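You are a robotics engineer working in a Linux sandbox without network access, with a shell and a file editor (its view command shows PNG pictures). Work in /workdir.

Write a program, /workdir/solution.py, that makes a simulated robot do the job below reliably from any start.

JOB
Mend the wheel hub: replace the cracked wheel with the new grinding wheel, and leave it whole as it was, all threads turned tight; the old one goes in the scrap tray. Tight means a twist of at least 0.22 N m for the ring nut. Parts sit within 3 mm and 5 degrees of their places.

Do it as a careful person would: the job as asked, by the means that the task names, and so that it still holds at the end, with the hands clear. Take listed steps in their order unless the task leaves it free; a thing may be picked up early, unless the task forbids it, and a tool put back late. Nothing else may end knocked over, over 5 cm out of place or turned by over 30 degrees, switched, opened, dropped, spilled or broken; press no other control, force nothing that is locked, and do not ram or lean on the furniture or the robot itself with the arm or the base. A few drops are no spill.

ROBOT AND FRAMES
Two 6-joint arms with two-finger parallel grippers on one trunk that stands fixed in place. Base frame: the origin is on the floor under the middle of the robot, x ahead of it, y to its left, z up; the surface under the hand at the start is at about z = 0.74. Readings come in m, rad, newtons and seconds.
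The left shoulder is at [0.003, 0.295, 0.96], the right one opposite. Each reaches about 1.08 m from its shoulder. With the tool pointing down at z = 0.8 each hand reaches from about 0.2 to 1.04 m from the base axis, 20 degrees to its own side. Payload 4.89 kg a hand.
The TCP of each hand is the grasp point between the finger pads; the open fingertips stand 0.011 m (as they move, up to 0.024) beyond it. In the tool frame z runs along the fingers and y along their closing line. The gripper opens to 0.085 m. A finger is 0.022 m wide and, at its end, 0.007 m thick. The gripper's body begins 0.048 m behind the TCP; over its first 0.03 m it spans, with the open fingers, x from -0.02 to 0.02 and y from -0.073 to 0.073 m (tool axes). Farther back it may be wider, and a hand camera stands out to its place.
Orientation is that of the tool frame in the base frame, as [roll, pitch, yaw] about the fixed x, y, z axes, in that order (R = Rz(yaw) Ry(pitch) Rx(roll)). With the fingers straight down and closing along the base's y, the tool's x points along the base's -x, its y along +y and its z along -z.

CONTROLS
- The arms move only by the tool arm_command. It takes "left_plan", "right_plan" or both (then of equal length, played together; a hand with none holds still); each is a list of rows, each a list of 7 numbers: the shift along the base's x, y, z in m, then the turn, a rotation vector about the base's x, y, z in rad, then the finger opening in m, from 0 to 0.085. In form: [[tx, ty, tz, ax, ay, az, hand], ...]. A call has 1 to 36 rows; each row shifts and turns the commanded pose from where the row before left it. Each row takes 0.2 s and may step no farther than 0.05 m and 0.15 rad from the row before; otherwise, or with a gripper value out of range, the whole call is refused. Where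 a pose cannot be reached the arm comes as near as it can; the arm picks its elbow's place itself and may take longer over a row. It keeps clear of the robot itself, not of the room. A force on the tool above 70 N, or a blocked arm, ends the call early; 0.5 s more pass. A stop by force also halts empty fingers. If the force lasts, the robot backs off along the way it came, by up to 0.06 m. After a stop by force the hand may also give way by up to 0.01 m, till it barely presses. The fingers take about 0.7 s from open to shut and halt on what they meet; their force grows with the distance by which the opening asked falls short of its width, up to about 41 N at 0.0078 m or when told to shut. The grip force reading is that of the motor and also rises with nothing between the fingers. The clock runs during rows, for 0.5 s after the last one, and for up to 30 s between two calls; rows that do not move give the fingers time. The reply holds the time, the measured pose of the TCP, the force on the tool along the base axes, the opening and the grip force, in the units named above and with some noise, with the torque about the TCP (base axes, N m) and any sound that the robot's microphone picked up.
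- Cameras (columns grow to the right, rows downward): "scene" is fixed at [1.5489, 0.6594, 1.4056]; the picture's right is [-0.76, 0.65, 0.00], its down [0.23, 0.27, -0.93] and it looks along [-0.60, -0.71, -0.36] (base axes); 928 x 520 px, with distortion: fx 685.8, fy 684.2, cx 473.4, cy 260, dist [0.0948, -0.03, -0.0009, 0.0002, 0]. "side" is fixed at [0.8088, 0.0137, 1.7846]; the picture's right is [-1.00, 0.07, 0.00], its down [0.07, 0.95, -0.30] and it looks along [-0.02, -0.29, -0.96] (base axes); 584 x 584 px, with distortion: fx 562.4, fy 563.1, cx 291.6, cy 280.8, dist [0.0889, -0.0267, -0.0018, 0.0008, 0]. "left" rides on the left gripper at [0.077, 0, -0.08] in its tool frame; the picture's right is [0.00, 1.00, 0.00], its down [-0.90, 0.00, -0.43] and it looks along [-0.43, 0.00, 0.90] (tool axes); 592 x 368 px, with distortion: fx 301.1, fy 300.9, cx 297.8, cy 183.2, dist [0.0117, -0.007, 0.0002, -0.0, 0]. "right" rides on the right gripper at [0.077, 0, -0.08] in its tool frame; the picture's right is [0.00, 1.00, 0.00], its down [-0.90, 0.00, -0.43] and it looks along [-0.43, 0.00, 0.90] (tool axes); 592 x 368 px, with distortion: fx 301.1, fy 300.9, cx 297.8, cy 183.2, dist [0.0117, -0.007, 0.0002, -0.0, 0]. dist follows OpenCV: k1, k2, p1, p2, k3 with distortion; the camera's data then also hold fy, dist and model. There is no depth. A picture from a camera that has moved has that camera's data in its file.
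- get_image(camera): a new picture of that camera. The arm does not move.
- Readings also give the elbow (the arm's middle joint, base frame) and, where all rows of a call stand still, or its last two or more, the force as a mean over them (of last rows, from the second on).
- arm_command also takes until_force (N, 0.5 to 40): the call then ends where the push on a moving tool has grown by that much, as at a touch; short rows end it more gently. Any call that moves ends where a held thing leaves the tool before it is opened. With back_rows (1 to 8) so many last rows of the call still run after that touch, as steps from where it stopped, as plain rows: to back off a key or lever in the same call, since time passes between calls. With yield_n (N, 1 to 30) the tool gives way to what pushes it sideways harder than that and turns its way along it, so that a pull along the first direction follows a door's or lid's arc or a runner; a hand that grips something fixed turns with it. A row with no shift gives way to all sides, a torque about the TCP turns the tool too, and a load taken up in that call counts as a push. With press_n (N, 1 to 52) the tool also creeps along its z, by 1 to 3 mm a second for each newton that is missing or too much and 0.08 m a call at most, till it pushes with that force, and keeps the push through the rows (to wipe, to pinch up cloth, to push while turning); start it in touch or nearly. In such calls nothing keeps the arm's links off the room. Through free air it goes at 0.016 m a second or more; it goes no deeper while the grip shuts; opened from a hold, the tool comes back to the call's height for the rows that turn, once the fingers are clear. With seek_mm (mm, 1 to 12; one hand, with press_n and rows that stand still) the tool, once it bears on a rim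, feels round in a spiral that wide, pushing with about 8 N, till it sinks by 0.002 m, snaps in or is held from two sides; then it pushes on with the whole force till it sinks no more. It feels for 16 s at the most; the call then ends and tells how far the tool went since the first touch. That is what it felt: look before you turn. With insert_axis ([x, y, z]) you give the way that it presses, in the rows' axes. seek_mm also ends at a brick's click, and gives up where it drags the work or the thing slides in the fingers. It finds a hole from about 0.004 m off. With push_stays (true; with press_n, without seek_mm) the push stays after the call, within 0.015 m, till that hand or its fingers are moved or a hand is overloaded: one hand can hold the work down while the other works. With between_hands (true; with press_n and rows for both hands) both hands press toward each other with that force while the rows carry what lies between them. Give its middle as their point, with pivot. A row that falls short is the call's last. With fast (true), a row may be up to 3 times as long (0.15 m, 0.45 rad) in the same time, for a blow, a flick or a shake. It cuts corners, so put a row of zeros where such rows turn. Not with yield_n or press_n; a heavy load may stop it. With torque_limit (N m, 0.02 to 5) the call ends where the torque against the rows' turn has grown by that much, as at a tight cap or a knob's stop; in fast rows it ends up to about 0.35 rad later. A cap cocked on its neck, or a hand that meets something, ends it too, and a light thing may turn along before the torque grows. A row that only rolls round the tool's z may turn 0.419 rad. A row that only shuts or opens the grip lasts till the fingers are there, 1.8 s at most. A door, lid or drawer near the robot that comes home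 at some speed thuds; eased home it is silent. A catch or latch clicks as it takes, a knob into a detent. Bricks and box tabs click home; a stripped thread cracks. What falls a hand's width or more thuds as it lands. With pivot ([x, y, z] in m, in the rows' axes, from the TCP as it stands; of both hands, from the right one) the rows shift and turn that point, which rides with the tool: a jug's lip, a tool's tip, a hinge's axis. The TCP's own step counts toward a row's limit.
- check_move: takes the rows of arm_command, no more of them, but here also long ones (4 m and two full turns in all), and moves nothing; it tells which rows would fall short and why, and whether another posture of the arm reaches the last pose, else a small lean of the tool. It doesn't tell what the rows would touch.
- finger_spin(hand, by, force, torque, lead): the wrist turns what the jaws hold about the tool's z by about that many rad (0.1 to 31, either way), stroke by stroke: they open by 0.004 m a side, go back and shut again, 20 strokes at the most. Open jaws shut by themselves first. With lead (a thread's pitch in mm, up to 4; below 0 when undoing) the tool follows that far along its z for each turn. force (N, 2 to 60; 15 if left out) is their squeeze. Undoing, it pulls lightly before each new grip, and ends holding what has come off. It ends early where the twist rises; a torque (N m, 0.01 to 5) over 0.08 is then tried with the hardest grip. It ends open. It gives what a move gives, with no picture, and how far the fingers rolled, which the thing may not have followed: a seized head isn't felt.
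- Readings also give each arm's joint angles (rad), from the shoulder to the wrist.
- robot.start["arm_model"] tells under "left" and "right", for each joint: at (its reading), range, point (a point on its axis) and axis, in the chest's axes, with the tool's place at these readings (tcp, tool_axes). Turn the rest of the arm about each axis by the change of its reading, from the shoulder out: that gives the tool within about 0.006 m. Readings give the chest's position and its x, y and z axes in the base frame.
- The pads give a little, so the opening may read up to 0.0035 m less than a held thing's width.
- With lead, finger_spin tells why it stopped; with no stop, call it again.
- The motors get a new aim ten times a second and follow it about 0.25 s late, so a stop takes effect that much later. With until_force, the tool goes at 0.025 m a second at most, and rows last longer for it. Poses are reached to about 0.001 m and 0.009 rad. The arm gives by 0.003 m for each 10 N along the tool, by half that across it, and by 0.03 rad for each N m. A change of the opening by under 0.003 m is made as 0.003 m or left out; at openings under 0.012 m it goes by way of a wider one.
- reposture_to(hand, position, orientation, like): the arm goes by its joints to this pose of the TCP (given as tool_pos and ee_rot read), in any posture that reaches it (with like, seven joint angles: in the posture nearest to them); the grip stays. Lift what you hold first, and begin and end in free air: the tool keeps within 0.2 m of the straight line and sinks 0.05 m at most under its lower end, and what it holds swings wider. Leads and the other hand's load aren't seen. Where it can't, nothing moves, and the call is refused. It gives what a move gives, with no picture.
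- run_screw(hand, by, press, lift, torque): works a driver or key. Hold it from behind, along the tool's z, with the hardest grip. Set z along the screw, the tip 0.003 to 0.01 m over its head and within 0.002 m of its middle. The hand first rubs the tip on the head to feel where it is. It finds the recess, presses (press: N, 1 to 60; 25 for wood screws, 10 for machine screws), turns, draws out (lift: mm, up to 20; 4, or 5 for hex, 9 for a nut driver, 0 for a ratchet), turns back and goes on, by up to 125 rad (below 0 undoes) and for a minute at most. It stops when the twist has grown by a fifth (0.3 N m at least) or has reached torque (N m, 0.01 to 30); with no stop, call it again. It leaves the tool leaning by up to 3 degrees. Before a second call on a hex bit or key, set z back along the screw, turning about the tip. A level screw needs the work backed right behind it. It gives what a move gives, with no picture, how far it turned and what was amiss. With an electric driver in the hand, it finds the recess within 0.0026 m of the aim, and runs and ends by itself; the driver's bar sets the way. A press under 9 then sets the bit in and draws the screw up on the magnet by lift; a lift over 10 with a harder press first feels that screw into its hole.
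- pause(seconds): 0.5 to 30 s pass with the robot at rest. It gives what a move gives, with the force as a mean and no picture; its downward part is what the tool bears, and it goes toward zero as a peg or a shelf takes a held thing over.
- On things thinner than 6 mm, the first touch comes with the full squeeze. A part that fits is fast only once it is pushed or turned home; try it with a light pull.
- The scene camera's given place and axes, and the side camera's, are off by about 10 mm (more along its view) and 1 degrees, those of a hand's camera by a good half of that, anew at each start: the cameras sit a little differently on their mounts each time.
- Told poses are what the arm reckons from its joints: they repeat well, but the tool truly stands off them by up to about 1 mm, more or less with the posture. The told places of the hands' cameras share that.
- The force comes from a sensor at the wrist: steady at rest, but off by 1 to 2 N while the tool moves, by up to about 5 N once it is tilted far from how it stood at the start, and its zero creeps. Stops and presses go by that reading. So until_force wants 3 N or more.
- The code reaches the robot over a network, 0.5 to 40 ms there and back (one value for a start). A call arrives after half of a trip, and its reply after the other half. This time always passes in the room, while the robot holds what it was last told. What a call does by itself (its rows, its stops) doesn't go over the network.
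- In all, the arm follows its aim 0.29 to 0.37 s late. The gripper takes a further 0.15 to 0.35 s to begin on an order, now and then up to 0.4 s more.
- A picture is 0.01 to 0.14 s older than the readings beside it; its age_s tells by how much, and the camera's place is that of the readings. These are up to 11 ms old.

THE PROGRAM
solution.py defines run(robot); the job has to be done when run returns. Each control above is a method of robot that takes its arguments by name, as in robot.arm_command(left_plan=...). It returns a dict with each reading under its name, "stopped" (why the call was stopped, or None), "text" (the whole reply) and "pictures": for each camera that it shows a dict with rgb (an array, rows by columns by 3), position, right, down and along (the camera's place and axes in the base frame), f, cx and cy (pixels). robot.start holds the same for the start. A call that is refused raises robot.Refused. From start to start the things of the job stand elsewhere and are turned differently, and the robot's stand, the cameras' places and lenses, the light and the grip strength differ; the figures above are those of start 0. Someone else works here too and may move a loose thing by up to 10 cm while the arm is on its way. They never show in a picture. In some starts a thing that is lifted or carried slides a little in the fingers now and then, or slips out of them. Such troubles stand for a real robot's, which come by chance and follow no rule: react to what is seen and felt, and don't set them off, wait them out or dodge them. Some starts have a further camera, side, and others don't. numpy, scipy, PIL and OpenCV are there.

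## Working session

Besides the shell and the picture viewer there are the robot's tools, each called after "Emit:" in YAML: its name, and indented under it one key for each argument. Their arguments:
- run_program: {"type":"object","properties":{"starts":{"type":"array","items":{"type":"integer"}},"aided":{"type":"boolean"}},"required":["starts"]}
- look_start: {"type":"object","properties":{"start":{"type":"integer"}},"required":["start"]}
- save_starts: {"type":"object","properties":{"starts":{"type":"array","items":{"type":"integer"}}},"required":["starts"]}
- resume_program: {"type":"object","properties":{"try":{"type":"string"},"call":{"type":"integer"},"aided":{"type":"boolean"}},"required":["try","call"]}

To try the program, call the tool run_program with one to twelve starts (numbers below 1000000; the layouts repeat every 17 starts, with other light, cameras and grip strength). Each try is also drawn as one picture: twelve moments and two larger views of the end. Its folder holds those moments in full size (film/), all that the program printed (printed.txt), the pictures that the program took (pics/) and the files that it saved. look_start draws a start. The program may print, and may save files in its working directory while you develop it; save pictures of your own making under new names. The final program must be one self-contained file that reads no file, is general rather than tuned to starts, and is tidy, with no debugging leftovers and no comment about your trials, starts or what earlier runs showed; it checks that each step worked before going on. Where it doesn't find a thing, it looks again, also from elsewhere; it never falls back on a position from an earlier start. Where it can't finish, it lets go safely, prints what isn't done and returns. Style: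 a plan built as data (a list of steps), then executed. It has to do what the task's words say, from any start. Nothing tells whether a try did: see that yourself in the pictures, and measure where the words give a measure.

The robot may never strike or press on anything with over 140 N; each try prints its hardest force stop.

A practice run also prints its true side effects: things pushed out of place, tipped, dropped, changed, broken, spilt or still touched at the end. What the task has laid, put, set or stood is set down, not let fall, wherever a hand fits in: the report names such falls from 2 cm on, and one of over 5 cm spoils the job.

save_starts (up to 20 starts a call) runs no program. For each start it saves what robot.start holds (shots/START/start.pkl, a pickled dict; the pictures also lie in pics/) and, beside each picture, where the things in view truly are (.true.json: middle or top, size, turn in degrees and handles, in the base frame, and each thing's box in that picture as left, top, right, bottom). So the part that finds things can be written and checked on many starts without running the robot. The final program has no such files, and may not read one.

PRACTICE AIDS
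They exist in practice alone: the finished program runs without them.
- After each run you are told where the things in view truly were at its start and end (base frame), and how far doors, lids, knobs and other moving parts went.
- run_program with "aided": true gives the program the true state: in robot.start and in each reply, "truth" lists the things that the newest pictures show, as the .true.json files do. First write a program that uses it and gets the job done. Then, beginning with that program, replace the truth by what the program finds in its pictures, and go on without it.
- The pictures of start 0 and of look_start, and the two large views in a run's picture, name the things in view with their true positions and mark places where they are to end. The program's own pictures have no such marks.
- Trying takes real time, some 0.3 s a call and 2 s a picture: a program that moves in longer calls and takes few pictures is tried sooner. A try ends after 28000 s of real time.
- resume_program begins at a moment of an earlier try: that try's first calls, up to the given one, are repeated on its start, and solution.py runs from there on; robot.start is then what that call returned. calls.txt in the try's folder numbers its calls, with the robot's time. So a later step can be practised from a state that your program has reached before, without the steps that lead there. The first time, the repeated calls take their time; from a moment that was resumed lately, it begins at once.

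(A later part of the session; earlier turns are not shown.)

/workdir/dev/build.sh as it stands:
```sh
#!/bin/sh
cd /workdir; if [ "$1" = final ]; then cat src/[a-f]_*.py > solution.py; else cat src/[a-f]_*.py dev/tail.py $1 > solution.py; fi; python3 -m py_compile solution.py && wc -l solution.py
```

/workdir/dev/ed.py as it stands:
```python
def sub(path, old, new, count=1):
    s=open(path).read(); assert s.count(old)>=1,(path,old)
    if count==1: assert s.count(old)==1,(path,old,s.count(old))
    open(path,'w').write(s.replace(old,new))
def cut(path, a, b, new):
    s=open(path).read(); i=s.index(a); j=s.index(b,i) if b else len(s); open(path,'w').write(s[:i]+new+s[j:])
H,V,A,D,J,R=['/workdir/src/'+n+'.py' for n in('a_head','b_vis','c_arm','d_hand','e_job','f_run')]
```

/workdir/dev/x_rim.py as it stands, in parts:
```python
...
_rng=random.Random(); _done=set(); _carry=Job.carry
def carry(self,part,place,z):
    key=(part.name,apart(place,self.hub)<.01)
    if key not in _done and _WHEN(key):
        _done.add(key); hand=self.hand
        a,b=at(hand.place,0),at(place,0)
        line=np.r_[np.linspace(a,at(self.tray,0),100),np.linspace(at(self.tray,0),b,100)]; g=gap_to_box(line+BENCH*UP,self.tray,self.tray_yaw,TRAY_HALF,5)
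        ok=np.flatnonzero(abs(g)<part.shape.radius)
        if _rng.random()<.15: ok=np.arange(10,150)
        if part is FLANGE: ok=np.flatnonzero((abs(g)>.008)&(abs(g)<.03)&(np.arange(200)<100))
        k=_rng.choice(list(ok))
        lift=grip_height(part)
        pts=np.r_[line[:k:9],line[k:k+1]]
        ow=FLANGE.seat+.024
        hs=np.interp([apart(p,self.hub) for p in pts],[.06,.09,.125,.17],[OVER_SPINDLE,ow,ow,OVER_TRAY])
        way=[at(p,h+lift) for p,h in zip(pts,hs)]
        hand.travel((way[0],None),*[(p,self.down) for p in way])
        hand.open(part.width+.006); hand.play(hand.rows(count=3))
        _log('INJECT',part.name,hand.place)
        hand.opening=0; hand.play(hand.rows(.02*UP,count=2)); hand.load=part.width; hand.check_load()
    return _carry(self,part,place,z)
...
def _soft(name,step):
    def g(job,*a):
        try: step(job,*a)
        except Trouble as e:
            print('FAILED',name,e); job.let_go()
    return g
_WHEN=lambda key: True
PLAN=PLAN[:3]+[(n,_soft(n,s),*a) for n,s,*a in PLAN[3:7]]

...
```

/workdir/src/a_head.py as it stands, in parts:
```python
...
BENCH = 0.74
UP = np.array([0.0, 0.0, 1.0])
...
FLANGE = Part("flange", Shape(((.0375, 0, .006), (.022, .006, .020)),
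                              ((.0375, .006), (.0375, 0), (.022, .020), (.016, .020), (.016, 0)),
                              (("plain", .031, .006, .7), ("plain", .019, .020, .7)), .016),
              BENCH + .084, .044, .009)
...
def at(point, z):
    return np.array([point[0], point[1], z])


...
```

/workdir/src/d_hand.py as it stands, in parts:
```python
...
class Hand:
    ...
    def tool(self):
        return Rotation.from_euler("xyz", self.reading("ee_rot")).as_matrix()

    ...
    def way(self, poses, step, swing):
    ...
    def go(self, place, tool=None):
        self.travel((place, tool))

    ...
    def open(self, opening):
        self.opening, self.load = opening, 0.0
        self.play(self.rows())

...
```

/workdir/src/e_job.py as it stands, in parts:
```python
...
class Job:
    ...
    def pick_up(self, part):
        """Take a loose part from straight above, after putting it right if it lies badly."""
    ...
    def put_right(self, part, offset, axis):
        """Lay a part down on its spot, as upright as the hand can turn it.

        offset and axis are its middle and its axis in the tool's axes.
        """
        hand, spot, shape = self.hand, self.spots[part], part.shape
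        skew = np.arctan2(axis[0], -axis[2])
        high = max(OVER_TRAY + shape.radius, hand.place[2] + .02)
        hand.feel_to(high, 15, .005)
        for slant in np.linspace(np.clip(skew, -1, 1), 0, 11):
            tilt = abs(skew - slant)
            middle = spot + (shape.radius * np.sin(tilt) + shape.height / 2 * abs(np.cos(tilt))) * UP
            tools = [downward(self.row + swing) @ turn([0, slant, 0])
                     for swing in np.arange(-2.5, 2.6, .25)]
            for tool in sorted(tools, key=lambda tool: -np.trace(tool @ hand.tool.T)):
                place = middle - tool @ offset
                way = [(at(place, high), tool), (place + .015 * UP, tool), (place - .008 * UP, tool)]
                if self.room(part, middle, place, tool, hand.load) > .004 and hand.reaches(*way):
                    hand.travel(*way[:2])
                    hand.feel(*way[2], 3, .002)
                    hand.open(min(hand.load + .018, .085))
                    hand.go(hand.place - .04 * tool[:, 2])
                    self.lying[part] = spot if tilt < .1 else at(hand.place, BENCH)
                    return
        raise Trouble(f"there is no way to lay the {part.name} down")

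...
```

Emit:
run_program:
  starts: [1,2,3,10,13,14,15,16]
  aided: true

```text
start 1: the program ran to its end; ended at 544 s after 355 calls; force stops 0; side effects: none; picture: runs/034_start1/film.png
truly, at the start (base frame, m): grinding wheel middle [1.09, -0.23, 0.807], turned -180.0 degrees; outer flange middle [0.85, -0.24, 0.834], turned -180.0 degrees; thrust washer middle [0.85, -0.24, 0.847], turned -180.0 degrees; ring nut middle [0.85, -0.24, 0.857], turned 180.0 degrees; nose cap middle [0.85, -0.24, 0.873], turned -180.0 degrees; cracked wheel middle [0.85, -0.24, 0.817], turned 180.0 degrees; hub tray top [0.6, -0.24, 0.744], turned -180.0 degrees; scrap tray middle [0.6, -0.24, 0.752], turned -180.0 degrees; leaflet middle [0.95, -0.49, 0.873], turned -172.0 degrees
truly, at the end (base frame, m): 
The cap slipped out of the fingers; looking for it.
The nut slipped out of the fingers; looking for it.
The washer slipped out of the fingers; looking for it.
The flange slipped out of the fingers; looking for it.
The new wheel is on, the hub is whole and tight, and the old wheel is in the tray.

start 2: the program ran to its end; ended at 456 s after 324 calls; force stops 0; side effects: none; picture: runs/034_start2/film.png
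truly, at the start (base frame, m): grinding wheel middle [1.04, -0.23, 0.807], turned -180.0 degrees; outer flange middle [0.8, -0.24, 0.834], turned -180.0 degrees; thrust washer middle [0.8, -0.24, 0.847], turned -180.0 degrees; ring nut middle [0.8, -0.24, 0.857], turned 180.0 degrees; nose cap middle [0.8, -0.24, 0.873], turned -180.0 degrees; cracked wheel middle [0.8, -0.24, 0.817], turned 180.0 degrees; hub tray top [0.55, -0.24, 0.744], turned -180.0 degrees
truly, at the end (base frame, m): 
The cap slipped out of the fingers; looking for it.
The nut slipped out of the fingers; looking for it.
The washer slipped out of the fingers; looking for it.
The flange slipped out of the fingers; looking for it.
The new wheel is on, the hub is whole and tight, and the old wheel is in the tray.

start 3: the program ran to its end; ended at 710 s after 434 calls; force stops 0; side effects: none; picture: runs/034_start3/film.png
truly, at the start (base frame, m): grinding wheel middle [0.969, 0.431, 0.807], turned -135.0 degrees; outer flange middle [0.806, 0.255, 0.834], turned -135.0 degrees; thrust washer middle [0.806, 0.255, 0.847], turned -135.0 degrees; ring nut middle [0.806, 0.255, 0.857], turned -135.0 degrees; nose cap middle [0.806, 0.255, 0.873], turned -135.0 degrees; cracked wheel middle [0.806, 0.255, 0.817], turned -135.0 degrees; hub tray top [0.629, 0.078, 0.744], turned -135.0 degrees; scrap tray middle [0.629, 0.078, 0.752], turned -135.0 degrees
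truly, at the end (base frame, m): grinding wheel middle [0.969, 0.431, 0.807], turned -135.0 degrees; outer flange middle [0.412, -0.064, 0.75], turned -135.0 degrees; thrust washer middle [0.573, -0.104, 0.743], turned -140.0 degrees; ring nut middle [0.5, -0.049, 0.747], turned -176.0 degrees; nose cap middle [0.441, 0.021, 0.748], turned 68.0 degrees; cracked wheel middle [0.806, 0.255, 0.817], turned -135.0 degrees; hub tray top [0.629, 0.078, 0.744], turned -135.0 degrees; scrap tray middle [0.629, 0.078, 0.752], turned -135.0 degrees
The cap slipped out of the fingers; looking for it.
The nut slipped out of the fingers; looking for it.
The washer slipped out of the fingers; looking for it.
The flange slipped out of the fingers; looking for it.
The new wheel is on, the hub is whole and tight, and the old wheel is in the tray.

start 10: the program ran to its end; ended at 1025 s after 526 calls; force stops 0; side effects: none; picture: runs/034_start10/film.png
truly, at the start (base frame, m): grinding wheel middle [1.09, -0.18, 0.807], turned -180.0 degrees; outer flange middle [0.85, -0.19, 0.834], turned -180.0 degrees; thrust washer middle [0.85, -0.19, 0.847], turned -180.0 degrees; ring nut middle [0.85, -0.19, 0.857], turned 180.0 degrees; nose cap middle [0.85, -0.19, 0.873], turned -180.0 degrees; cracked wheel middle [0.85, -0.19, 0.817], turned 180.0 degrees; hub tray top [0.6, -0.19, 0.744], turned -180.0 degrees; scrap tray middle [0.6, -0.19, 0.752], turned -180.0 degrees
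truly, at the end (base frame, m): grinding wheel middle [1.09, -0.18, 0.807], turned -180.0 degrees; outer flange middle [0.329, -0.117, 0.75], turned -175.0 degrees; thrust washer middle [0.434, -0.29, 0.743], turned 76.0 degrees; ring nut middle [0.797, -0.186, 0.759], turned 117.0 degrees; nose cap middle [0.433, -0.092, 0.748], turned -32.0 degrees; cracked wheel middle [0.851, -0.19, 0.817], turned 180.0 degrees; hub tray top [0.605, -0.19, 0.744], turned -178.0 degrees; scrap tray middle [0.605, -0.19, 0.752], turned -178.0 degrees
The cap slipped out of the fingers; looking for it.
The nut slipped out of the fingers; looking for it.
FAILED unscrew the nut the hand can't get at the nut
The washer slipped out of the fingers; looking for it.
The flange slipped out of the fingers; looking for it.
FAILED take the flange off a pose is out of reach
The new wheel is on, the hub is whole and tight, and the old wheel is in the tray.

start 13: the program ran to its end; ended at 560 s after 355 calls; force stops 0; side effects: none; picture: runs/034_start13/film.png
truly, at the start (base frame, m): grinding wheel middle [1.09, -0.28, 0.807], turned -180.0 degrees; outer flange middle [0.85, -0.29, 0.834], turned -180.0 degrees; thrust washer middle [0.85, -0.29, 0.847], turned -180.0 degrees; ring nut middle [0.85, -0.29, 0.857], turned -180.0 degrees; nose cap middle [0.85, -0.29, 0.873], turned -180.0 degrees; cracked wheel middle [0.85, -0.29, 0.817], turned -180.0 degrees; hub tray top [0.6, -0.29, 0.744], turned -180.0 degrees; scrap tray middle [0.6, -0.29, 0.752], turned -180.0 degrees
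truly, at the end (base frame, m): 
The cap slipped out of the fingers; looking for it.
The nut slipped out of the fingers; looking for it.
The washer slipped out of the fingers; looking for it.
The flange slipped out of the fingers; looking for it.
The new wheel is on, the hub is whole and tight, and the old wheel is in the tray.

start 14: the program ran to its end; ended at 503 s after 320 calls; force stops 0; side effects: none; picture: runs/034_start14/film.png
truly, at the start (base frame, m): grinding wheel middle [0.933, 0.467, 0.807], turned -135.0 degrees; outer flange middle [0.771, 0.29, 0.834], turned -135.0 degrees; thrust washer middle [0.771, 0.29, 0.847], turned -135.0 degrees; ring nut middle [0.771, 0.29, 0.857], turned -135.0 degrees; nose cap middle [0.771, 0.29, 0.873], turned -135.0 degrees; cracked wheel middle [0.771, 0.29, 0.817], turned -135.0 degrees; hub tray top [0.594, 0.113, 0.744], turned -135.0 degrees; scrap tray middle [0.594, 0.113, 0.752], turned -135.0 degrees; leaflet middle [0.864, 0.011, 0.873], turned -133.0 degrees
truly, at the end (base frame, m): 
The cap slipped out of the fingers; looking for it.
The nut slipped out of the fingers; looking for it.
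The washer slipped out of the fingers; looking for it.
The flange slipped out of the fingers; looking for it.
The new wheel is on, the hub is whole and tight, and the old wheel is in the tray.

start 15: the program ran to its end; ended at 658 s after 414 calls; force stops 0; side effects: none; picture: runs/034_start15/film.png
truly, at the start (base frame, m): grinding wheel middle [0.969, 0.431, 0.807], turned -135.0 degrees; outer flange middle [0.806, 0.255, 0.834], turned -135.0 degrees; thrust washer middle [0.806, 0.255, 0.847], turned -135.0 degrees; ring nut middle [0.806, 0.255, 0.857], turned -135.0 degrees; nose cap middle [0.806, 0.255, 0.873], turned -135.0 degrees; cracked wheel middle [0.806, 0.255, 0.817], turned -135.0 degrees; hub tray top [0.629, 0.078, 0.744], turned -135.0 degrees; scrap tray middle [0.629, 0.078, 0.752], turned -135.0 degrees
truly, at the end (base frame, m): 
The cap slipped out of the fingers; looking for it.
The nut slipped out of the fingers; looking for it.
The washer slipped out of the fingers; looking for it.
The flange slipped out of the fingers; looking for it.
The new wheel is on, the hub is whole and tight, and the old wheel is in the tray.

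start 16: the program ran to its end; ended at 508 s after 338 calls; force stops 0; side effects: none; picture: runs/034_start16/film.png
truly, at the start (base frame, m): grinding wheel middle [1.04, -0.28, 0.807], turned -180.0 degrees; outer flange middle [0.8, -0.29, 0.834], turned -180.0 degrees; thrust washer middle [0.8, -0.29, 0.847], turned -180.0 degrees; ring nut middle [0.8, -0.29, 0.857], turned -180.0 degrees; nose cap middle [0.8, -0.29, 0.873], turned -180.0 degrees; cracked wheel middle [0.8, -0.29, 0.817], turned -180.0 degrees; hub tray top [0.55, -0.29, 0.744], turned -180.0 degrees; scrap tray middle [0.55, -0.29, 0.752], turned -180.0 degrees
truly, at the end (base frame, m): grinding wheel middle [1.04, -0.28, 0.807], turned -180.0 degrees; outer flange middle [0.304, -0.232, 0.75], turned 150.0 degrees; thrust washer middle [0.385, -0.368, 0.743], turned -165.0 degrees; ring nut middle [0.384, -0.279, 0.747], turned 103.0 degrees; nose cap middle [0.385, -0.192, 0.748], turned 180.0 degrees; cracked wheel middle [0.8, -0.29, 0.817], turned -180.0 degrees; hub tray top [0.544, -0.29, 0.744], turned -180.0 degrees; scrap tray middle [0.544, -0.29, 0.752], turned -180.0 degrees
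The cap slipped out of the fingers; looking for it.
The nut slipped out of the fingers; looking for it.
The washer slipped out of the fingers; looking for it.
The flange slipped out of the fingers; looking for it.
The new wheel is on, the hub is whole and tight, and the old wheel is in the tray.
```

```bash
cd /workdir && cat > dev/s2.sh <<'E'
N=22 python3 /workdir/dev/sum2.py $1 | sed 's/open<grasp<pick_up \[[^]]*\]/grasp/; s/np.float64//; s/^ *//; s/POSE (([^)]*), (\([0-9]*\).0))/POSE \1/; s/feel<put_right<pick_up.*/put/; s/\.0 / /g; s/\(INJECT [a-z]*\).*/\1/' | uniq -c | sed 's/^ *1 //' | cut -c1-110 | awk '/^##|INJECT/{printf "\n%s",$0; next}{printf " | %s",$0}' | sed 's/GRIP //g; s/(look [0-9]*)//g; s/  */ /g; s/\[[-0-9., ]*\] w=/w=/g'
E
sh dev/s2.sh 034
```

```text
## 034_start1 | tray [0.6, -0.24, 0.752]
INJECT cap | true [0.525, -0.183, 0.752] t180 | POSE 180 | lean 60 skew 120 room 0.0084 | grasp w=0.0315 | put | true [0.435, -0.15, 0.756] t90 | POSE 94 | lean 51 skew 43 room 0.0049 | grasp w=0.0323 | put | true [0.436, -0.144, 0.748] t0 | lean 0 skew 0 room 0.039 | grasp w=0.0319 
INJECT nut | true [0.631, -0.24, 0.751] t180 | POSE 0 | lean 0 skew 0 room 0.041 | grasp w=0.0412 
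INJECT washer | POSE 0 | lean 0 skew 0 room 0.0097 | grasp w=0.0521 
INJECT flange | POSE 20 | lean 20 skew 0 room 0.012 | grasp w=0.0441 | put | lean 0 skew 0 room 0.0491 | grasp w=0.0441 
## 034_start10 | tray [0.6, -0.19, 0.752]
INJECT cap | true [0.738, -0.187, 0.748] t180 | POSE 164 | lean 17 skew 155 room -0.001 | feel<reach_down<pick_up [ 0.7505 -0.1906 0.7831] w=0.0422 STOP | POSE 164 | lean 41 skew 129 room -0.0032 | feel<reach_down<pick_up [ 0.7335 -0.1573 0.7877] w=0.0422 STOP | POSE 164 | lean 35 skew 155 room -0.002 | feel<reach_down<pick_up [ 0.7084 -0.1866 0.7935] w=0.0422 STOP | tray [0.605, -0.191, 0.752] | POSE 180 | lean 25 skew 155 room 0.0041 | grasp w=0.0317 | put | true [0.432, -0.092, 0.756] t90 | POSE 90 | lean 39 skew 52 room 0.0102 | grasp w=0.0307 | put | true [0.43, -0.096, 0.748] t0 | lean 0 skew 0 room 0.0389 | grasp w=0.0317 
INJECT nut | true [0.799, -0.19, 0.759] t0 | 3 POSE None | POSE 43 | p,t=_gp(self,part,middle,axis,width,barred); _log(' lean',np.degrees(np.arccos(np.clip(-t[2,2],-1,1))).r | <run_path>.Trouble: the hand can't get at the nut
INJECT washer | true [0.435, -0.262, 0.743] t180 | POSE 0 | lean 0 skew 0 room 0.0285 | grasp w=0.0505 
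INJECT flange | true [0.757, -0.19, 0.761] t141 | POSE 143 | lean 5 skew 138 room 0.0027 | grasp w=0.0742 | put | true [0.389, -0.131, 0.75] t180 | POSE 180 | lean 60 skew 120 room 0.0054 | grasp w=0.0742 | put | <run_path>.Trouble: a pose is out of reach
## 034_start13 | tray [0.6, -0.29, 0.752]
INJECT cap | true [0.426, -0.246, 0.748] t180 | POSE 180 | lean 60 skew 120 room 0.0045 | grasp w=0.0313 | put | true [0.435, -0.183, 0.756] t90 | POSE 89 | lean 55 skew 34 room 0.0201 | grasp w=0.032 | put | true [0.433, -0.19, 0.748] t0 | lean 0 skew 0 room 0.0421 | grasp w=0.0316 
INJECT nut | true [0.472, -0.281, 0.747] t180 | POSE 180 | lean 0 skew 0 room 0.0126 | grasp w=0.0408 
INJECT washer | POSE 0 | lean 0 skew 0 room 0.0047 | grasp w=0.052 
INJECT flange | POSE 19 | lean 19 skew 0 room 0.0168 | grasp w=0.044 | put | lean 0 skew 0 room 0.0485 | grasp w=0.044 
## 034_start14 | tray [0.594, 0.113, 0.752]
INJECT cap | true [0.598, 0.116, 0.752] t0 | POSE 0 | lean 0 skew 0 room 0.0414 | grasp w=0.0319 
INJECT nut | true [0.466, -0.012, 0.747] t180 | POSE 0 | lean 0 skew 0 room 0.0383 | grasp w=0.0416 
INJECT washer | POSE 29 | lean 29 skew 0 room 0.0085 | grasp w=0.0517 | put | lean 0 skew 0 room 0.0198 | grasp w=0.0517 
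INJECT flange | POSE 21 | lean 21 skew 0 room 0.016 | grasp w=0.0433 | put | lean 0 skew 0 room 0.0421 | grasp w=0.0433 
## 034_start15 | tray [0.629, 0.078, 0.752]
INJECT cap | true [0.543, 0.072, 0.752] t180 | POSE 180 | lean 60 skew 120 room 0.0125 | grasp w=0.0311 | put | true [0.448, 0.014, 0.755] t90 | POSE 90 | lean 47 skew 43 room 0.0052 | grasp w=0.0307 | put | true [0.444, 0.024, 0.748] t0 | POSE 0 | lean 0 skew 0 room 0.0452 | grasp w=0.0311 
INJECT nut | true [0.538, -0.007, 0.761] t90 | POSE 91 | lean 29 skew 60 room 0.0122 | grasp w=0.0403 | put | true [0.494, -0.048, 0.747] t180 | POSE 0 | lean 0 skew 0 room 0.0372 | grasp w=0.0403 
INJECT washer | POSE 180 | lean 0 skew 0 room 0.0015 | grasp w=0.0522 
INJECT flange | POSE 180 | lean 51 skew 129 room 0.006 | grasp w=0.0744 | put | POSE 0 | lean 0 skew 0 room 0.0563 | grasp w=0.0437 
## 034_start16 | tray [0.55, -0.29, 0.752]
INJECT cap | true [0.654, -0.29, 0.773] t0 | POSE 0 | lean 0 skew 0 room 0.0047 | grasp w=0.032 
INJECT nut | true [0.509, -0.287, 0.751] t0 | POSE 0 | lean 0 skew 0 room 0.0381 | grasp w=0.0412 
INJECT washer | true [0.673, -0.293, 0.757] t33 | POSE 34 | lean 17 skew 17 room 0.0053 | grasp w=0.0439 | tray [0.545, -0.29, 0.752] | true [0.676, -0.29, 0.743] t0 | POSE 0 | lean 0 skew 0 room 0.0084 | grasp w=0.0508 
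INJECT flange | true [0.673, -0.289, 0.765] t25 | POSE 24 | lean 16 skew 9 room 0.0055 | grasp w=0.0439 | put | true [0.306, -0.232, 0.75] t0 | lean 0 skew 0 room 0.0467 | grasp w=0.0432 
## 034_start2 | tray [0.55, -0.24, 0.752]
INJECT cap | true [0.575, -0.238, 0.752] t0 | POSE 0 | lean 0 skew 0 room 0.0427 | grasp w=0.0316 
INJECT nut | true [0.414, -0.232, 0.747] t180 | POSE 180 | lean 0 skew 0 room 0.0194 | grasp w=0.0412 
INJECT washer | POSE 0 | lean 9 skew 9 room 0.0103 | grasp w=0.052 | put | lean 0 skew 0 room 0.0284 | grasp w=0.052 
INJECT flange | POSE 17 | lean 17 skew 0 room 0.0219 | grasp w=0.044 | put | lean 0 skew 0 room 0.0487 | grasp w=0.044 
## 034_start3 | tray [0.629, 0.078, 0.752]
INJECT cap | true [0.753, 0.196, 0.756] t90 | POSE 90 | lean 6 skew 95 room -0.0044 | feel<reach_down<pick_up [0.753 0.1902 0.8008] w=0.0426 STOP | POSE 90 | lean 7 skew 95 room -0.0044 | feel<reach_down<pick_up [0.7527 0.189 0.7918] w=0.0426 STOP | POSE 94 | lean 52 skew 43 room -0.0053 | grasp w=0.0319 | put | true [0.44, 0.02, 0.748] t180 | lean 0 skew 0 room 0.0473 | grasp w=0.0315 
INJECT nut | true [0.704, 0.151, 0.772] t0 | POSE 180 | lean 9 skew 9 room 0.0057 | grasp w=0.041 | put | true [0.502, -0.047, 0.747] t0 | lean 0 skew 0 room 0.0388 | grasp w=0.041 
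INJECT washer | true [0.581, -0.05, 0.756] t32 | POSE 149 | lean 31 skew 0 room 0.0086 | grasp w=0.0517 | put | true [0.572, -0.103, 0.743] t0 | lean 0 skew 0 room 0.011 | grasp w=0.0517 
INJECT flange | true [0.728, 0.177, 0.762] t20 | POSE 20 | lean 12 skew 9 room 0.0057 | grasp w=0.0441 | put | true [0.413, -0.063, 0.75] t0 | lean 0 skew 0 room 0.0424 | grasp w=0.0441 
```

```bash
cd /workdir && python3 - <<'E'
import sys; sys.path.insert(0,'dev')
from ed import *
sub(J,'''        skew = np.arctan2(axis[0], -axis[2])
''','''        skew, overturned = np.arctan2(axis[0], -axis[2]), (hand.tool @ axis)[2] < .5
''')
sub(J,'''                way = [(at(place, high), tool), (place + .015 * UP, tool), (place - .008 * UP, tool)]
''','''                way = [(point, tool) for point in (at(place, high), place + .015 * UP,
                                                   place - .008 * UP, place - .04 * tool[:, 2])]
''')
sub(J,'''                    hand.go(hand.place - .04 * tool[:, 2])
                    self.lying[part] = spot if tilt < .1 else at(hand.place, BENCH)
''','''                    hand.go(*way[3])
                    self.lying[part] = at(place, BENCH) if overturned else spot
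''')
s=open('dev/x_rim.py').read()
s=s.replace("_WHEN=lambda key: True\nPLAN=PLAN[:3]+[(n,_soft(n,s),*a) for n,s,*a in PLAN[3:7]]","_WHEN=lambda key: key[1] or key[0]=='nut'")
s=s.replace("        if part is FLANGE: ok=np.flatnonzero((abs(g)>.008)&(abs(g)<.03)&(np.arange(200)<100))\n","        if key[1] and _rng.random()<.4: ok=np.arange(20,195)\n")
open('dev/x_back.py','w').write(s)
E
dev/build.sh dev/x_back.py
```

```text
1904 solution.py
```

Emit:
run_program:
  starts: [0,3,5,10,11,14]
  aided: true

```text
start 0: the program ran to its end; ended at 1059 s after 716 calls; force stops 0; side effects: none; picture: runs/035_start0/film.png
truly, at the start (base frame, m): grinding wheel middle [1.09, -0.28, 0.807], turned -180.0 degrees; outer flange middle [0.85, -0.29, 0.834], turned -180.0 degrees; thrust washer middle [0.85, -0.29, 0.847], turned -180.0 degrees; ring nut middle [0.85, -0.29, 0.857], turned 180.0 degrees; nose cap middle [0.85, -0.29, 0.873], turned -180.0 degrees; cracked wheel middle [0.85, -0.29, 0.817], turned 180.0 degrees; hub tray top [0.6, -0.29, 0.744], turned -180.0 degrees; scrap tray middle [0.6, -0.29, 0.752], turned -180.0 degrees
truly, at the end (base frame, m): grinding wheel middle [0.85, -0.29, 0.817], turned 167.0 degrees; outer flange middle [0.85, -0.29, 0.834], turned 180.0 degrees; thrust washer middle [0.851, -0.29, 0.847], turned -2.0 degrees; ring nut middle [0.85, -0.29, 0.857], turned 107.0 degrees; nose cap middle [0.85, -0.29, 0.873], turned 147.0 degrees; cracked wheel middle [0.614, -0.288, 0.751], turned -132.0 degrees; hub tray top [0.6, -0.29, 0.744], turned 180.0 degrees; scrap tray middle [0.6, -0.29, 0.752], turned 180.0 degrees; leaflet middle [0.784, -0.525, 0.873], turned -177.0 degrees
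The nut slipped out of the fingers; looking for it.
The flange slipped out of the fingers; looking for it.
The washer slipped out of the fingers; looking for it.
The nut slipped out of the fingers; looking for it.
The nut holds a twist of 0.41 N m.
The cap slipped out of the fingers; looking for it.
The new wheel is on, the hub is whole and tight, and the old wheel is in the tray.

start 3: the program ran to its end; ended at 753 s after 518 calls; force stops 0; side effects: none; picture: runs/035_start3/film.png
truly, at the start (base frame, m): grinding wheel middle [0.969, 0.431, 0.807], turned -135.0 degrees; outer flange middle [0.806, 0.255, 0.834], turned -135.0 degrees; thrust washer middle [0.806, 0.255, 0.847], turned -135.0 degrees; ring nut middle [0.806, 0.255, 0.857], turned -135.0 degrees; nose cap middle [0.806, 0.255, 0.873], turned -135.0 degrees; cracked wheel middle [0.806, 0.255, 0.817], turned -135.0 degrees; hub tray top [0.629, 0.078, 0.744], turned -135.0 degrees; scrap tray middle [0.629, 0.078, 0.752], turned -135.0 degrees
truly, at the end (base frame, m): grinding wheel middle [0.806, 0.255, 0.817], turned -142.0 degrees; outer flange middle [0.806, 0.254, 0.834], turned -136.0 degrees; thrust washer middle [0.806, 0.255, 0.847], turned -129.0 degrees; ring nut middle [0.807, 0.255, 0.857], turned -151.0 degrees; nose cap middle [0.439, 0.026, 0.748], turned -134.0 degrees; cracked wheel middle [0.637, 0.081, 0.751], turned -114.0 degrees; hub tray top [0.629, 0.077, 0.744], turned -135.0 degrees; leaflet middle [0.938, 0.017, 0.873], turned -138.0 degrees; scrap tray middle [0.629, 0.077, 0.752], turned -135.0 degrees
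The nut slipped out of the fingers; looking for it.
The flange slipped out of the fingers; looking for it.
The washer slipped out of the fingers; looking for it.
The washer slipped out of the fingers; looking for it.
The nut slipped out of the fingers; looking for it.
Couldn't start the nut: the nut isn't between the fingers.
Not done: start the nut; tighten the nut; push the cap on; check the hub and the tray.

start 5: the program ran to its end; ended at 757 s after 307 calls; force stops 0; side effects: none; picture: runs/035_start5/film.png
truly, at the start (base frame, m): grinding wheel middle [1.04, -0.23, 0.807], turned -180.0 degrees; outer flange middle [0.8, -0.24, 0.834], turned -180.0 degrees; thrust washer middle [0.8, -0.24, 0.847], turned -180.0 degrees; ring nut middle [0.8, -0.24, 0.857], turned -180.0 degrees; nose cap middle [0.8, -0.24, 0.873], turned -180.0 degrees; cracked wheel middle [0.8, -0.24, 0.817], turned -180.0 degrees; hub tray top [0.55, -0.24, 0.744], turned -180.0 degrees; leaflet middle [0.758, -0.491, 0.873], turned 175.0 degrees; scrap tray middle [0.55, -0.24, 0.752], turned -180.0 degrees
truly, at the end (base frame, m): grinding wheel middle [1.04, -0.23, 0.807], turned -180.0 degrees; outer flange middle [0.8, -0.24, 0.834], turned -180.0 degrees; thrust washer middle [0.8, -0.24, 0.847], turned -180.0 degrees; ring nut middle [0.481, -0.237, 0.765], turned -1.0 degrees; nose cap middle [0.378, -0.141, 0.748], turned 180.0 degrees; cracked wheel middle [0.8, -0.24, 0.817], turned -180.0 degrees; hub tray top [0.551, -0.242, 0.744], turned -180.0 degrees; leaflet middle [0.758, -0.491, 0.873], turned 175.0 degrees; scrap tray middle [0.551, -0.242, 0.752], turned -180.0 degrees
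The nut slipped out of the fingers; looking for it.
The nut slipped out of the fingers; looking for it.
Couldn't unscrew the nut: the nut is nowhere to be seen.
Not done: unscrew the nut; take the washer off; take the flange off; lay the cracked wheel in the scrap tray; put the new wheel on; put the flange on; put the washer on; start the nut; tighten the nut; push the cap on; check the hub and the tray.

start 10: the program ran to its end; ended at 1040 s after 608 calls; force stops 0; side effects: none; picture: runs/035_start10/film.png
truly, at the start (base frame, m): grinding wheel middle [1.09, -0.18, 0.807], turned -180.0 degrees; outer flange middle [0.85, -0.19, 0.834], turned -180.0 degrees; thrust washer middle [0.85, -0.19, 0.847], turned -180.0 degrees; ring nut middle [0.85, -0.19, 0.857], turned 180.0 degrees; nose cap middle [0.85, -0.19, 0.873], turned -180.0 degrees; cracked wheel middle [0.85, -0.19, 0.817], turned 180.0 degrees; hub tray top [0.6, -0.19, 0.744], turned -180.0 degrees; scrap tray middle [0.6, -0.19, 0.752], turned -180.0 degrees
truly, at the end (base frame, m): grinding wheel middle [0.85, -0.19, 0.817], turned 163.0 degrees; outer flange middle [0.85, -0.19, 0.834], turned -173.0 degrees; thrust washer middle [0.85, -0.19, 0.847], turned 161.0 degrees; ring nut middle [0.523, -0.185, 0.765], turned 90.0 degrees; nose cap middle [0.431, -0.092, 0.748], turned -180.0 degrees; cracked wheel middle [0.611, -0.199, 0.751], turned -175.0 degrees; hub tray top [0.599, -0.19, 0.744], turned -180.0 degrees; scrap tray middle [0.599, -0.19, 0.752], turned -180.0 degrees; leaflet middle [0.828, -0.448, 0.873], turned 178.0 degrees
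The nut slipped out of the fingers; looking for it.
The flange slipped out of the fingers; looking for it.
The washer slipped out of the fingers; looking for it.
The nut slipped out of the fingers; looking for it.
Couldn't start the nut: the nut is nowhere to be seen.
Not done: start the nut; tighten the nut; push the cap on; check the hub and the tray.

start 11: the program ran to its end; ended at 743 s after 521 calls; force stops 0; side effects: none; picture: runs/035_start11/film.png
truly, at the start (base frame, m): grinding wheel middle [1.09, -0.28, 0.807], turned -180.0 degrees; outer flange middle [0.85, -0.29, 0.834], turned -180.0 degrees; thrust washer middle [0.85, -0.29, 0.847], turned -180.0 degrees; ring nut middle [0.85, -0.29, 0.857], turned 180.0 degrees; nose cap middle [0.85, -0.29, 0.873], turned -180.0 degrees; cracked wheel middle [0.85, -0.29, 0.817], turned 180.0 degrees; hub tray top [0.6, -0.29, 0.744], turned -180.0 degrees; scrap tray middle [0.6, -0.29, 0.752], turned -180.0 degrees
truly, at the end (base frame, m): grinding wheel middle [0.85, -0.29, 0.817], turned 165.0 degrees; outer flange middle [0.85, -0.29, 0.834], turned -180.0 degrees; thrust washer middle [0.85, -0.29, 0.847], turned -7.0 degrees; ring nut middle [0.85, -0.29, 0.857], turned -86.0 degrees; nose cap middle [0.431, -0.194, 0.748], turned 180.0 degrees; cracked wheel middle [0.608, -0.29, 0.751], turned -143.0 degrees; hub tray top [0.599, -0.29, 0.744], turned -180.0 degrees; leaflet middle [0.885, -0.55, 0.873], turned -179.0 degrees; scrap tray middle [0.599, -0.29, 0.752], turned -180.0 degrees
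The nut slipped out of the fingers; looking for it.
The flange slipped out of the fingers; looking for it.
The washer slipped out of the fingers; looking for it.
The nut slipped out of the fingers; looking for it.
Couldn't start the nut: the nut isn't between the fingers.
Not done: start the nut; tighten the nut; push the cap on; check the hub and the tray.

start 14: the program ran to its end; ended at 495 s after 225 calls; force stops 0; side effects: none; picture: runs/035_start14/film.png
truly, at the start (base frame, m): grinding wheel middle [0.933, 0.467, 0.807], turned -135.0 degrees; outer flange middle [0.771, 0.29, 0.834], turned -135.0 degrees; thrust washer middle [0.771, 0.29, 0.847], turned -135.0 degrees; ring nut middle [0.771, 0.29, 0.857], turned -135.0 degrees; nose cap middle [0.771, 0.29, 0.873], turned -135.0 degrees; cracked wheel middle [0.771, 0.29, 0.817], turned -135.0 degrees; hub tray top [0.594, 0.113, 0.744], turned -135.0 degrees; scrap tray middle [0.594, 0.113, 0.752], turned -135.0 degrees; leaflet middle [0.864, 0.011, 0.873], turned -133.0 degrees
truly, at the end (base frame, m): grinding wheel middle [0.933, 0.467, 0.807], turned -135.0 degrees; outer flange middle [0.771, 0.29, 0.834], turned -135.0 degrees; thrust washer middle [0.771, 0.29, 0.847], turned -135.0 degrees; ring nut middle [0.73, 0.249, 0.759], turned -177.0 degrees; nose cap middle [0.407, 0.057, 0.748], turned -135.0 degrees; cracked wheel middle [0.771, 0.29, 0.817], turned -135.0 degrees; hub tray top [0.594, 0.113, 0.744], turned -135.0 degrees; leaflet middle [0.864, 0.011, 0.873], turned -133.0 degrees; scrap tray middle [0.594, 0.113, 0.752], turned -135.0 degrees
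The nut slipped out of the fingers; looking for it.
Couldn't unscrew the nut: the nut is nowhere to be seen.
Not done: unscrew the nut; take the washer off; take the flange off; lay the cracked wheel in the scrap tray; put the new wheel on; put the flange on; put the washer on; start the nut; tighten the nut; push the cap on; check the hub and the tray.
```

```bash
cd /workdir && sh dev/s2.sh 035 | sed 's/feel<feel_to<[a-z_]* [^|]*| //g; s/tighten_nut[^|]*| //g' | cut -c1-420; for d in runs/035*; do grep '   T' $d/log.txt | tail -1 | grep -o 'ring nut [^;]*; nose cap [^;]*'; done
```

```text
## 035_start0 | tray [0.6, -0.29, 0.752]
INJECT nut | true [0.495, -0.285, 0.772] t0 | POSE 180 | lean 9 skew 9 room 0.0066 | grasp w=0.0411 | put | true [0.432, -0.282, 0.747] t0 | lean 0 skew 0 room 0.0378 | grasp w=0.0411 
INJECT flange | true [0.675, -0.29, 0.772] t6 | POSE 0 | lean 0 skew 0 room 0.0134 | grasp w=0.044 | true [0.851, -0.29, 0.903] t6 | feel<feel_to<push_home [ 0.8499 -0.2902 0.8676] w=0.0314 STOP
INJECT washer | true [0.435, -0.347, 0.743] t180 | POSE 180 | lean 0 skew 0 room 0.007 | grasp w=0.0522 | true [0.851, -0.29, 0.896] t179 | feel<feel_to<push_home [ 0.8507 -0.2905 0.8735] w=0.0307 STOP
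INJECT nut | true [0.512, -0.284, 0.763] t41 | POSE 40 | lean 40 skew 0 room 0.0038 | grasp w=0.0422 | put | true [0.432, -0.282, 0.747] t0 | lean 0 skew 0 room 0.0381 | grasp w=0.0407 | true [0.849, -0.29, 0.903] t1 | feel<feel_to<nut_is_caught [ 0.85 -0.2905 0.8846] w=0.0414 STOP
INJECT cap | true [0.512, -0.249, 0.76] t90 | POSE None | POSE 89 | lean 55 skew 34 room 0.0032 | grasp w=0.0314 | put | true [0.428, -0.196, 0.748] t0 | POSE 0 | lean 0 skew 0 room 0.0448 | grasp w=0.0318 | true [0.85, -0.291, 0.9] t1 | feel<feel_to<push_home [ 0.8511 -0.2906 0.9052] w=0.0118 STOP
## 035_start10 | tray [0.6, -0.19, 0.752]
INJECT nut | true [0.497, -0.184, 0.772] t0 | POSE 180 | lean 0 skew 0 room 0.004 | grasp w=0.0413 
INJECT flange | true [0.731, -0.188, 0.764] t24 | POSE 24 | lean 15 skew 9 room 0.0085 | grasp w=0.0436 | put | true [0.348, -0.121, 0.75] t0 | lean 0 skew 0 room 0.0472 | grasp w=0.0436 | true [0.849, -0.191, 0.906] t1 | feel<feel_to<push_home [ 0.8503 -0.1895 0.8676] w=0.0314 STOP
INJECT washer | true [0.482, -0.241, 0.759] t39 | POSE 38 | lean 31 skew 9 room 0.0054 | grasp w=0.0505 | put | true [0.426, -0.273, 0.743] t0 | lean 0 skew 0 room 0.0198 | grasp w=0.0512 | true [0.849, -0.19, 0.897] t0 | feel<feel_to<push_home [ 0.8496 -0.1891 0.8735] w=0.0314 STOP
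INJECT nut | true [0.523, -0.185, 0.765] t90 | 6 POSE None | <run_path>.Trouble: the nut is nowhere to be seen
## 035_start11 | tray [0.6, -0.29, 0.752]
INJECT nut | true [0.403, -0.284, 0.747] t180 | POSE 0 | lean 0 skew 0 room 0.0384 | grasp w=0.0408 
INJECT flange | true [0.794, -0.29, 0.834] t0 | POSE 0 | lean 0 skew 0 room 0.0445 | grasp w=0.0439 | true [0.849, -0.29, 0.903] t1 | feel<feel_to<push_home [ 0.849 -0.2899 0.8676] w=0.0317 STOP
INJECT washer | true [0.76, -0.29, 0.743] t180 | POSE 180 | lean 9 skew 9 room 0.01 | grasp w=0.0515 | put | true [0.431, -0.374, 0.743] t180 | lean 0 skew 0 room 0.0101 | grasp w=0.0515 | true [0.85, -0.289, 0.897] t180 | feel<feel_to<push_home [ 0.8497 -0.2898 0.8736] w=0.0307 STOP
INJECT nut | true [0.682, -0.289, 0.769] t169 | POSE 169 | lean 11 skew 0 room 0.0042 | grasp w=0.0408 | put | true [0.43, -0.282, 0.747] t180 | lean 0 skew 0 room 0.0376 | grasp w=0.0403 | true [0.849, -0.29, 0.901] t180 | <run_path>.Trouble: the nut isn't between the fingers
## 035_start14 | tray [0.594, 0.113, 0.752]
INJECT nut | true [0.73, 0.249, 0.759] t0 | 6 POSE None | <run_path>.Trouble: the nut is nowhere to be seen
## 035_start3 | tray [0.629, 0.078, 0.752]
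INJECT flange | true [0.693, 0.143, 0.773] t9 | POSE 0 | lean 0 skew 0 room 0.0082 | grasp w=0.0441 | true [0.805, 0.255, 0.906] t9 | feel<feel_to<push_home [0.8059 0.2544 0.8672] w=0.0315 STOP
INJECT washer | true [0.605, -0.001, 0.756] t21 | POSE 160 | lean 20 skew 0 room 0.0035 | grasp w=0.0509 | true [0.58, -0.053, 0.756] t31 | POSE 29 | lean 29 skew 0 room 0.0081 | grasp w=0.0513 | put | true [0.575, -0.111, 0.743] t0 | lean 0 skew 0 room 0.0047 | grasp w=0.0517 | true [0.806, 0.254, 0.899] t0 | feel<feel_to<push_home [0.8062 0.2538 0.8732] w=0.0308 STOP
INJECT nut | true [0.727, 0.187, 0.747] t180 | POSE 180 | lean 0 skew 0 room 0.0098 | grasp w=0.041 | true [0.805, 0.254, 0.902] t180 | <run_path>.Trouble: the nut isn't between the fingers
## 035_start5 | tray [0.55, -0.24, 0.752]
INJECT nut | true [0.479, -0.235, 0.751] t180 | POSE 180 | lean 0 skew 0 room 0.0171 | grasp w=0.0409 | true [0.48, -0.234, 0.765] t90 | POSE None | POSE 60 | lean 43 skew 17 room 0.0053 | feel<reach_down<pick_up [ 0.576 -0.3368 0.7864] w=0.0521 STOP | true [0.481, -0.237, 0.765] t90 | 10 POSE None | <run_path>.Trouble: the nut is nowhere to be seen
ring nut [0.85, -0.29, 0.857] t0; nose cap [0.85, -0.29, 0.873] t0
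ring nut [0.523, -0.185, 0.765] t90; nose cap [0.431, -0.092, 0.748] t0
ring nut [0.849, -0.29, 0.901] t180; nose cap [0.431, -0.194, 0.748] t0
ring nut [0.73, 0.249, 0.759] t0; nose cap [0.407, 0.057, 0.748] t0
ring nut [0.805, 0.254, 0.902] t180; nose cap [0.439, 0.026, 0.748] t0
ring nut [0.481, -0.237, 0.765] t90; nose cap [0.378, -0.141, 0.748] t0
```

```bash
cd /workdir && wc -l src/*.py && cat dev/build.sh && cat src/a_head.py
```

```text
  118 src/a_head.py
  365 src/b_vis.py
  111 src/c_arm.py
  160 src/d_hand.py
 1020 src/e_job.py
   30 src/f_run.py
 1804 total
#!/bin/sh
cd /workdir; if [ "$1" = final ]; then cat src/[a-f]_*.py > solution.py; else cat src/[a-f]_*.py dev/tail.py $1 > solution.py; fi; python3 -m py_compile solution.py && wc -l solution.py
"""Change the grinding wheel of the hub.

The cap, nut, washer and flange come off from above and wait on the bench.  The wheels are
wider than the gripper opens, so they are pinched at the rim with the fingers level.  Every
place is measured in the pictures, with the hand camera calibrated on the hub itself.
"""
from contextlib import suppress
from dataclasses import dataclass
from itertools import product

import cv2
import numpy as np
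from scipy.ndimage import map_coordinates
from scipy.optimize import least_squares
from scipy.signal import find_peaks
from scipy.spatial.transform import Rotation

BENCH = 0.74
UP = np.array([0.0, 0.0, 1.0])
PITCH = 0.002            # of the nut's thread
TWIST = 0.38             # N m that the nut is tightened to
TRAY_HALF, TRAY_FLOOR, TRAY_RIM = 0.105, BENCH + 0.004, BENCH + 0.025
STAND_TOP, STAND_RADIUS = BENCH + 0.060, 0.035
SPINDLE_TOP = BENCH + 0.137
MOUNT_PLAY = np.array([.005] * 3 + [.01] * 3)    # shift and turn that a hand camera may be off by


@dataclass(frozen=True)
class Shape:
    """A round thing; lengths in m, heights from its underside."""
    solids: tuple        # (radius, bottom, top) of its cylinders
    rims: tuple          # (radius, height) of the circles that show as edges
    patches: tuple       # (colour, radius, height, share of that circle that must show it)
    bore: float = 0.0

    @property
    def radius(self):
        return self.solids[0][0]

    @property
    def height(self):
        return self.solids[-1][2]


@dataclass(frozen=True)
class Part:
    name: str
    shape: Shape
    seat: float          # height of its underside on the hub
    width: float         # where it is gripped
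    tips: float          # height of the fingertips over its underside
    either_way: bool = False    # whether both its faces are alike


LABEL = .0415            # radius of a wheel's blue label
WHEEL = Shape(((.075, 0, .014),), ((.075, .014), (.075, 0), (LABEL, .014), (.016, .014)),
              (("blue", .021, .014, .6), ("blue", .038, .014, .6), ("plain", .050, .014, .6),
               ("plain", .066, .014, .6)))
WHEEL_SEAT = BENCH + 0.070
FLANGE = Part("flange", Shape(((.0375, 0, .006), (.022, .006, .020)),
                              ((.0375, .006), (.0375, 0), (.022, .020), (.016, .020), (.016, 0)),
                              (("plain", .031, .006, .7), ("plain", .019, .020, .7)), .016),
              BENCH + .084, .044, .009)
WASHER = Part("washer", Shape(((.0255, 0, .006),),
                              ((.0255, .0057), (.0255, .0003), (.0128, .0053), (.0128, .0007)),
                              (("gold", .019, .006, .7),), .0128), BENCH + .104, .052, .001, True)
NUT = Part("nut", Shape(((.0207, 0, .014),),
                        ((.0207, .014), (.0207, .0005), (.0125, .014), (.0125, .001)),
                        (("dark", .0165, .014, .7),), .0125), BENCH + .110, .041, .002, True)
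CAP = Part("cap", Shape(((.0158, 0, .014), (.0142, .014, .016)),
                        ((.0142, .016), (.0158, .014), (.0158, .0003), (.0079, 0)),
                        (("red", .010, .016, .8),)), BENCH + .125, .032, .002)
HUB = Shape(((.075, 0, .014), (.0375, .014, .020), (.022, .020, .034), (.026, .034, .040),
             (.021, .040, .054), (.016, .055, .071)),
            ((.075, .014), (LABEL, .014), (.0375, .020), (.016, .070)),
            (("red", .008, .071, .8), ("blue", .040, .014, .2), ("plain", .052, .014, .6),
             ("plain", .066, .014, .6)))


class Trouble(Exception):
    """A step can't be done."""


class Lost(Trouble):
    """A part has left the hand, or isn't where it should be."""


def turn(vector):
    return Rotation.from_rotvec(vector).as_matrix()


def leaning(lean):
    """The turn that tips an upright thing by these angles about x and y."""
    return turn([lean[0], lean[1], 0])


def lean_of(normal):
    way = np.arctan2(normal[0], -normal[1])
    return np.arccos(np.clip(normal[2], -1, 1)) * heading(way)[:2]


def heading(angle):
    return np.array([np.cos(angle), np.sin(angle), 0.0])


def at(point, z):
    return np.array([point[0], point[1], z])


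def apart(a, b):
    return float(np.hypot(a[0] - b[0], a[1] - b[1]))


def fingertip(opening):
    """How far the fingertips stand beyond the TCP."""
    return np.sqrt(.0575 ** 2 - (opening / 2 - .0055) ** 2) - .033
```

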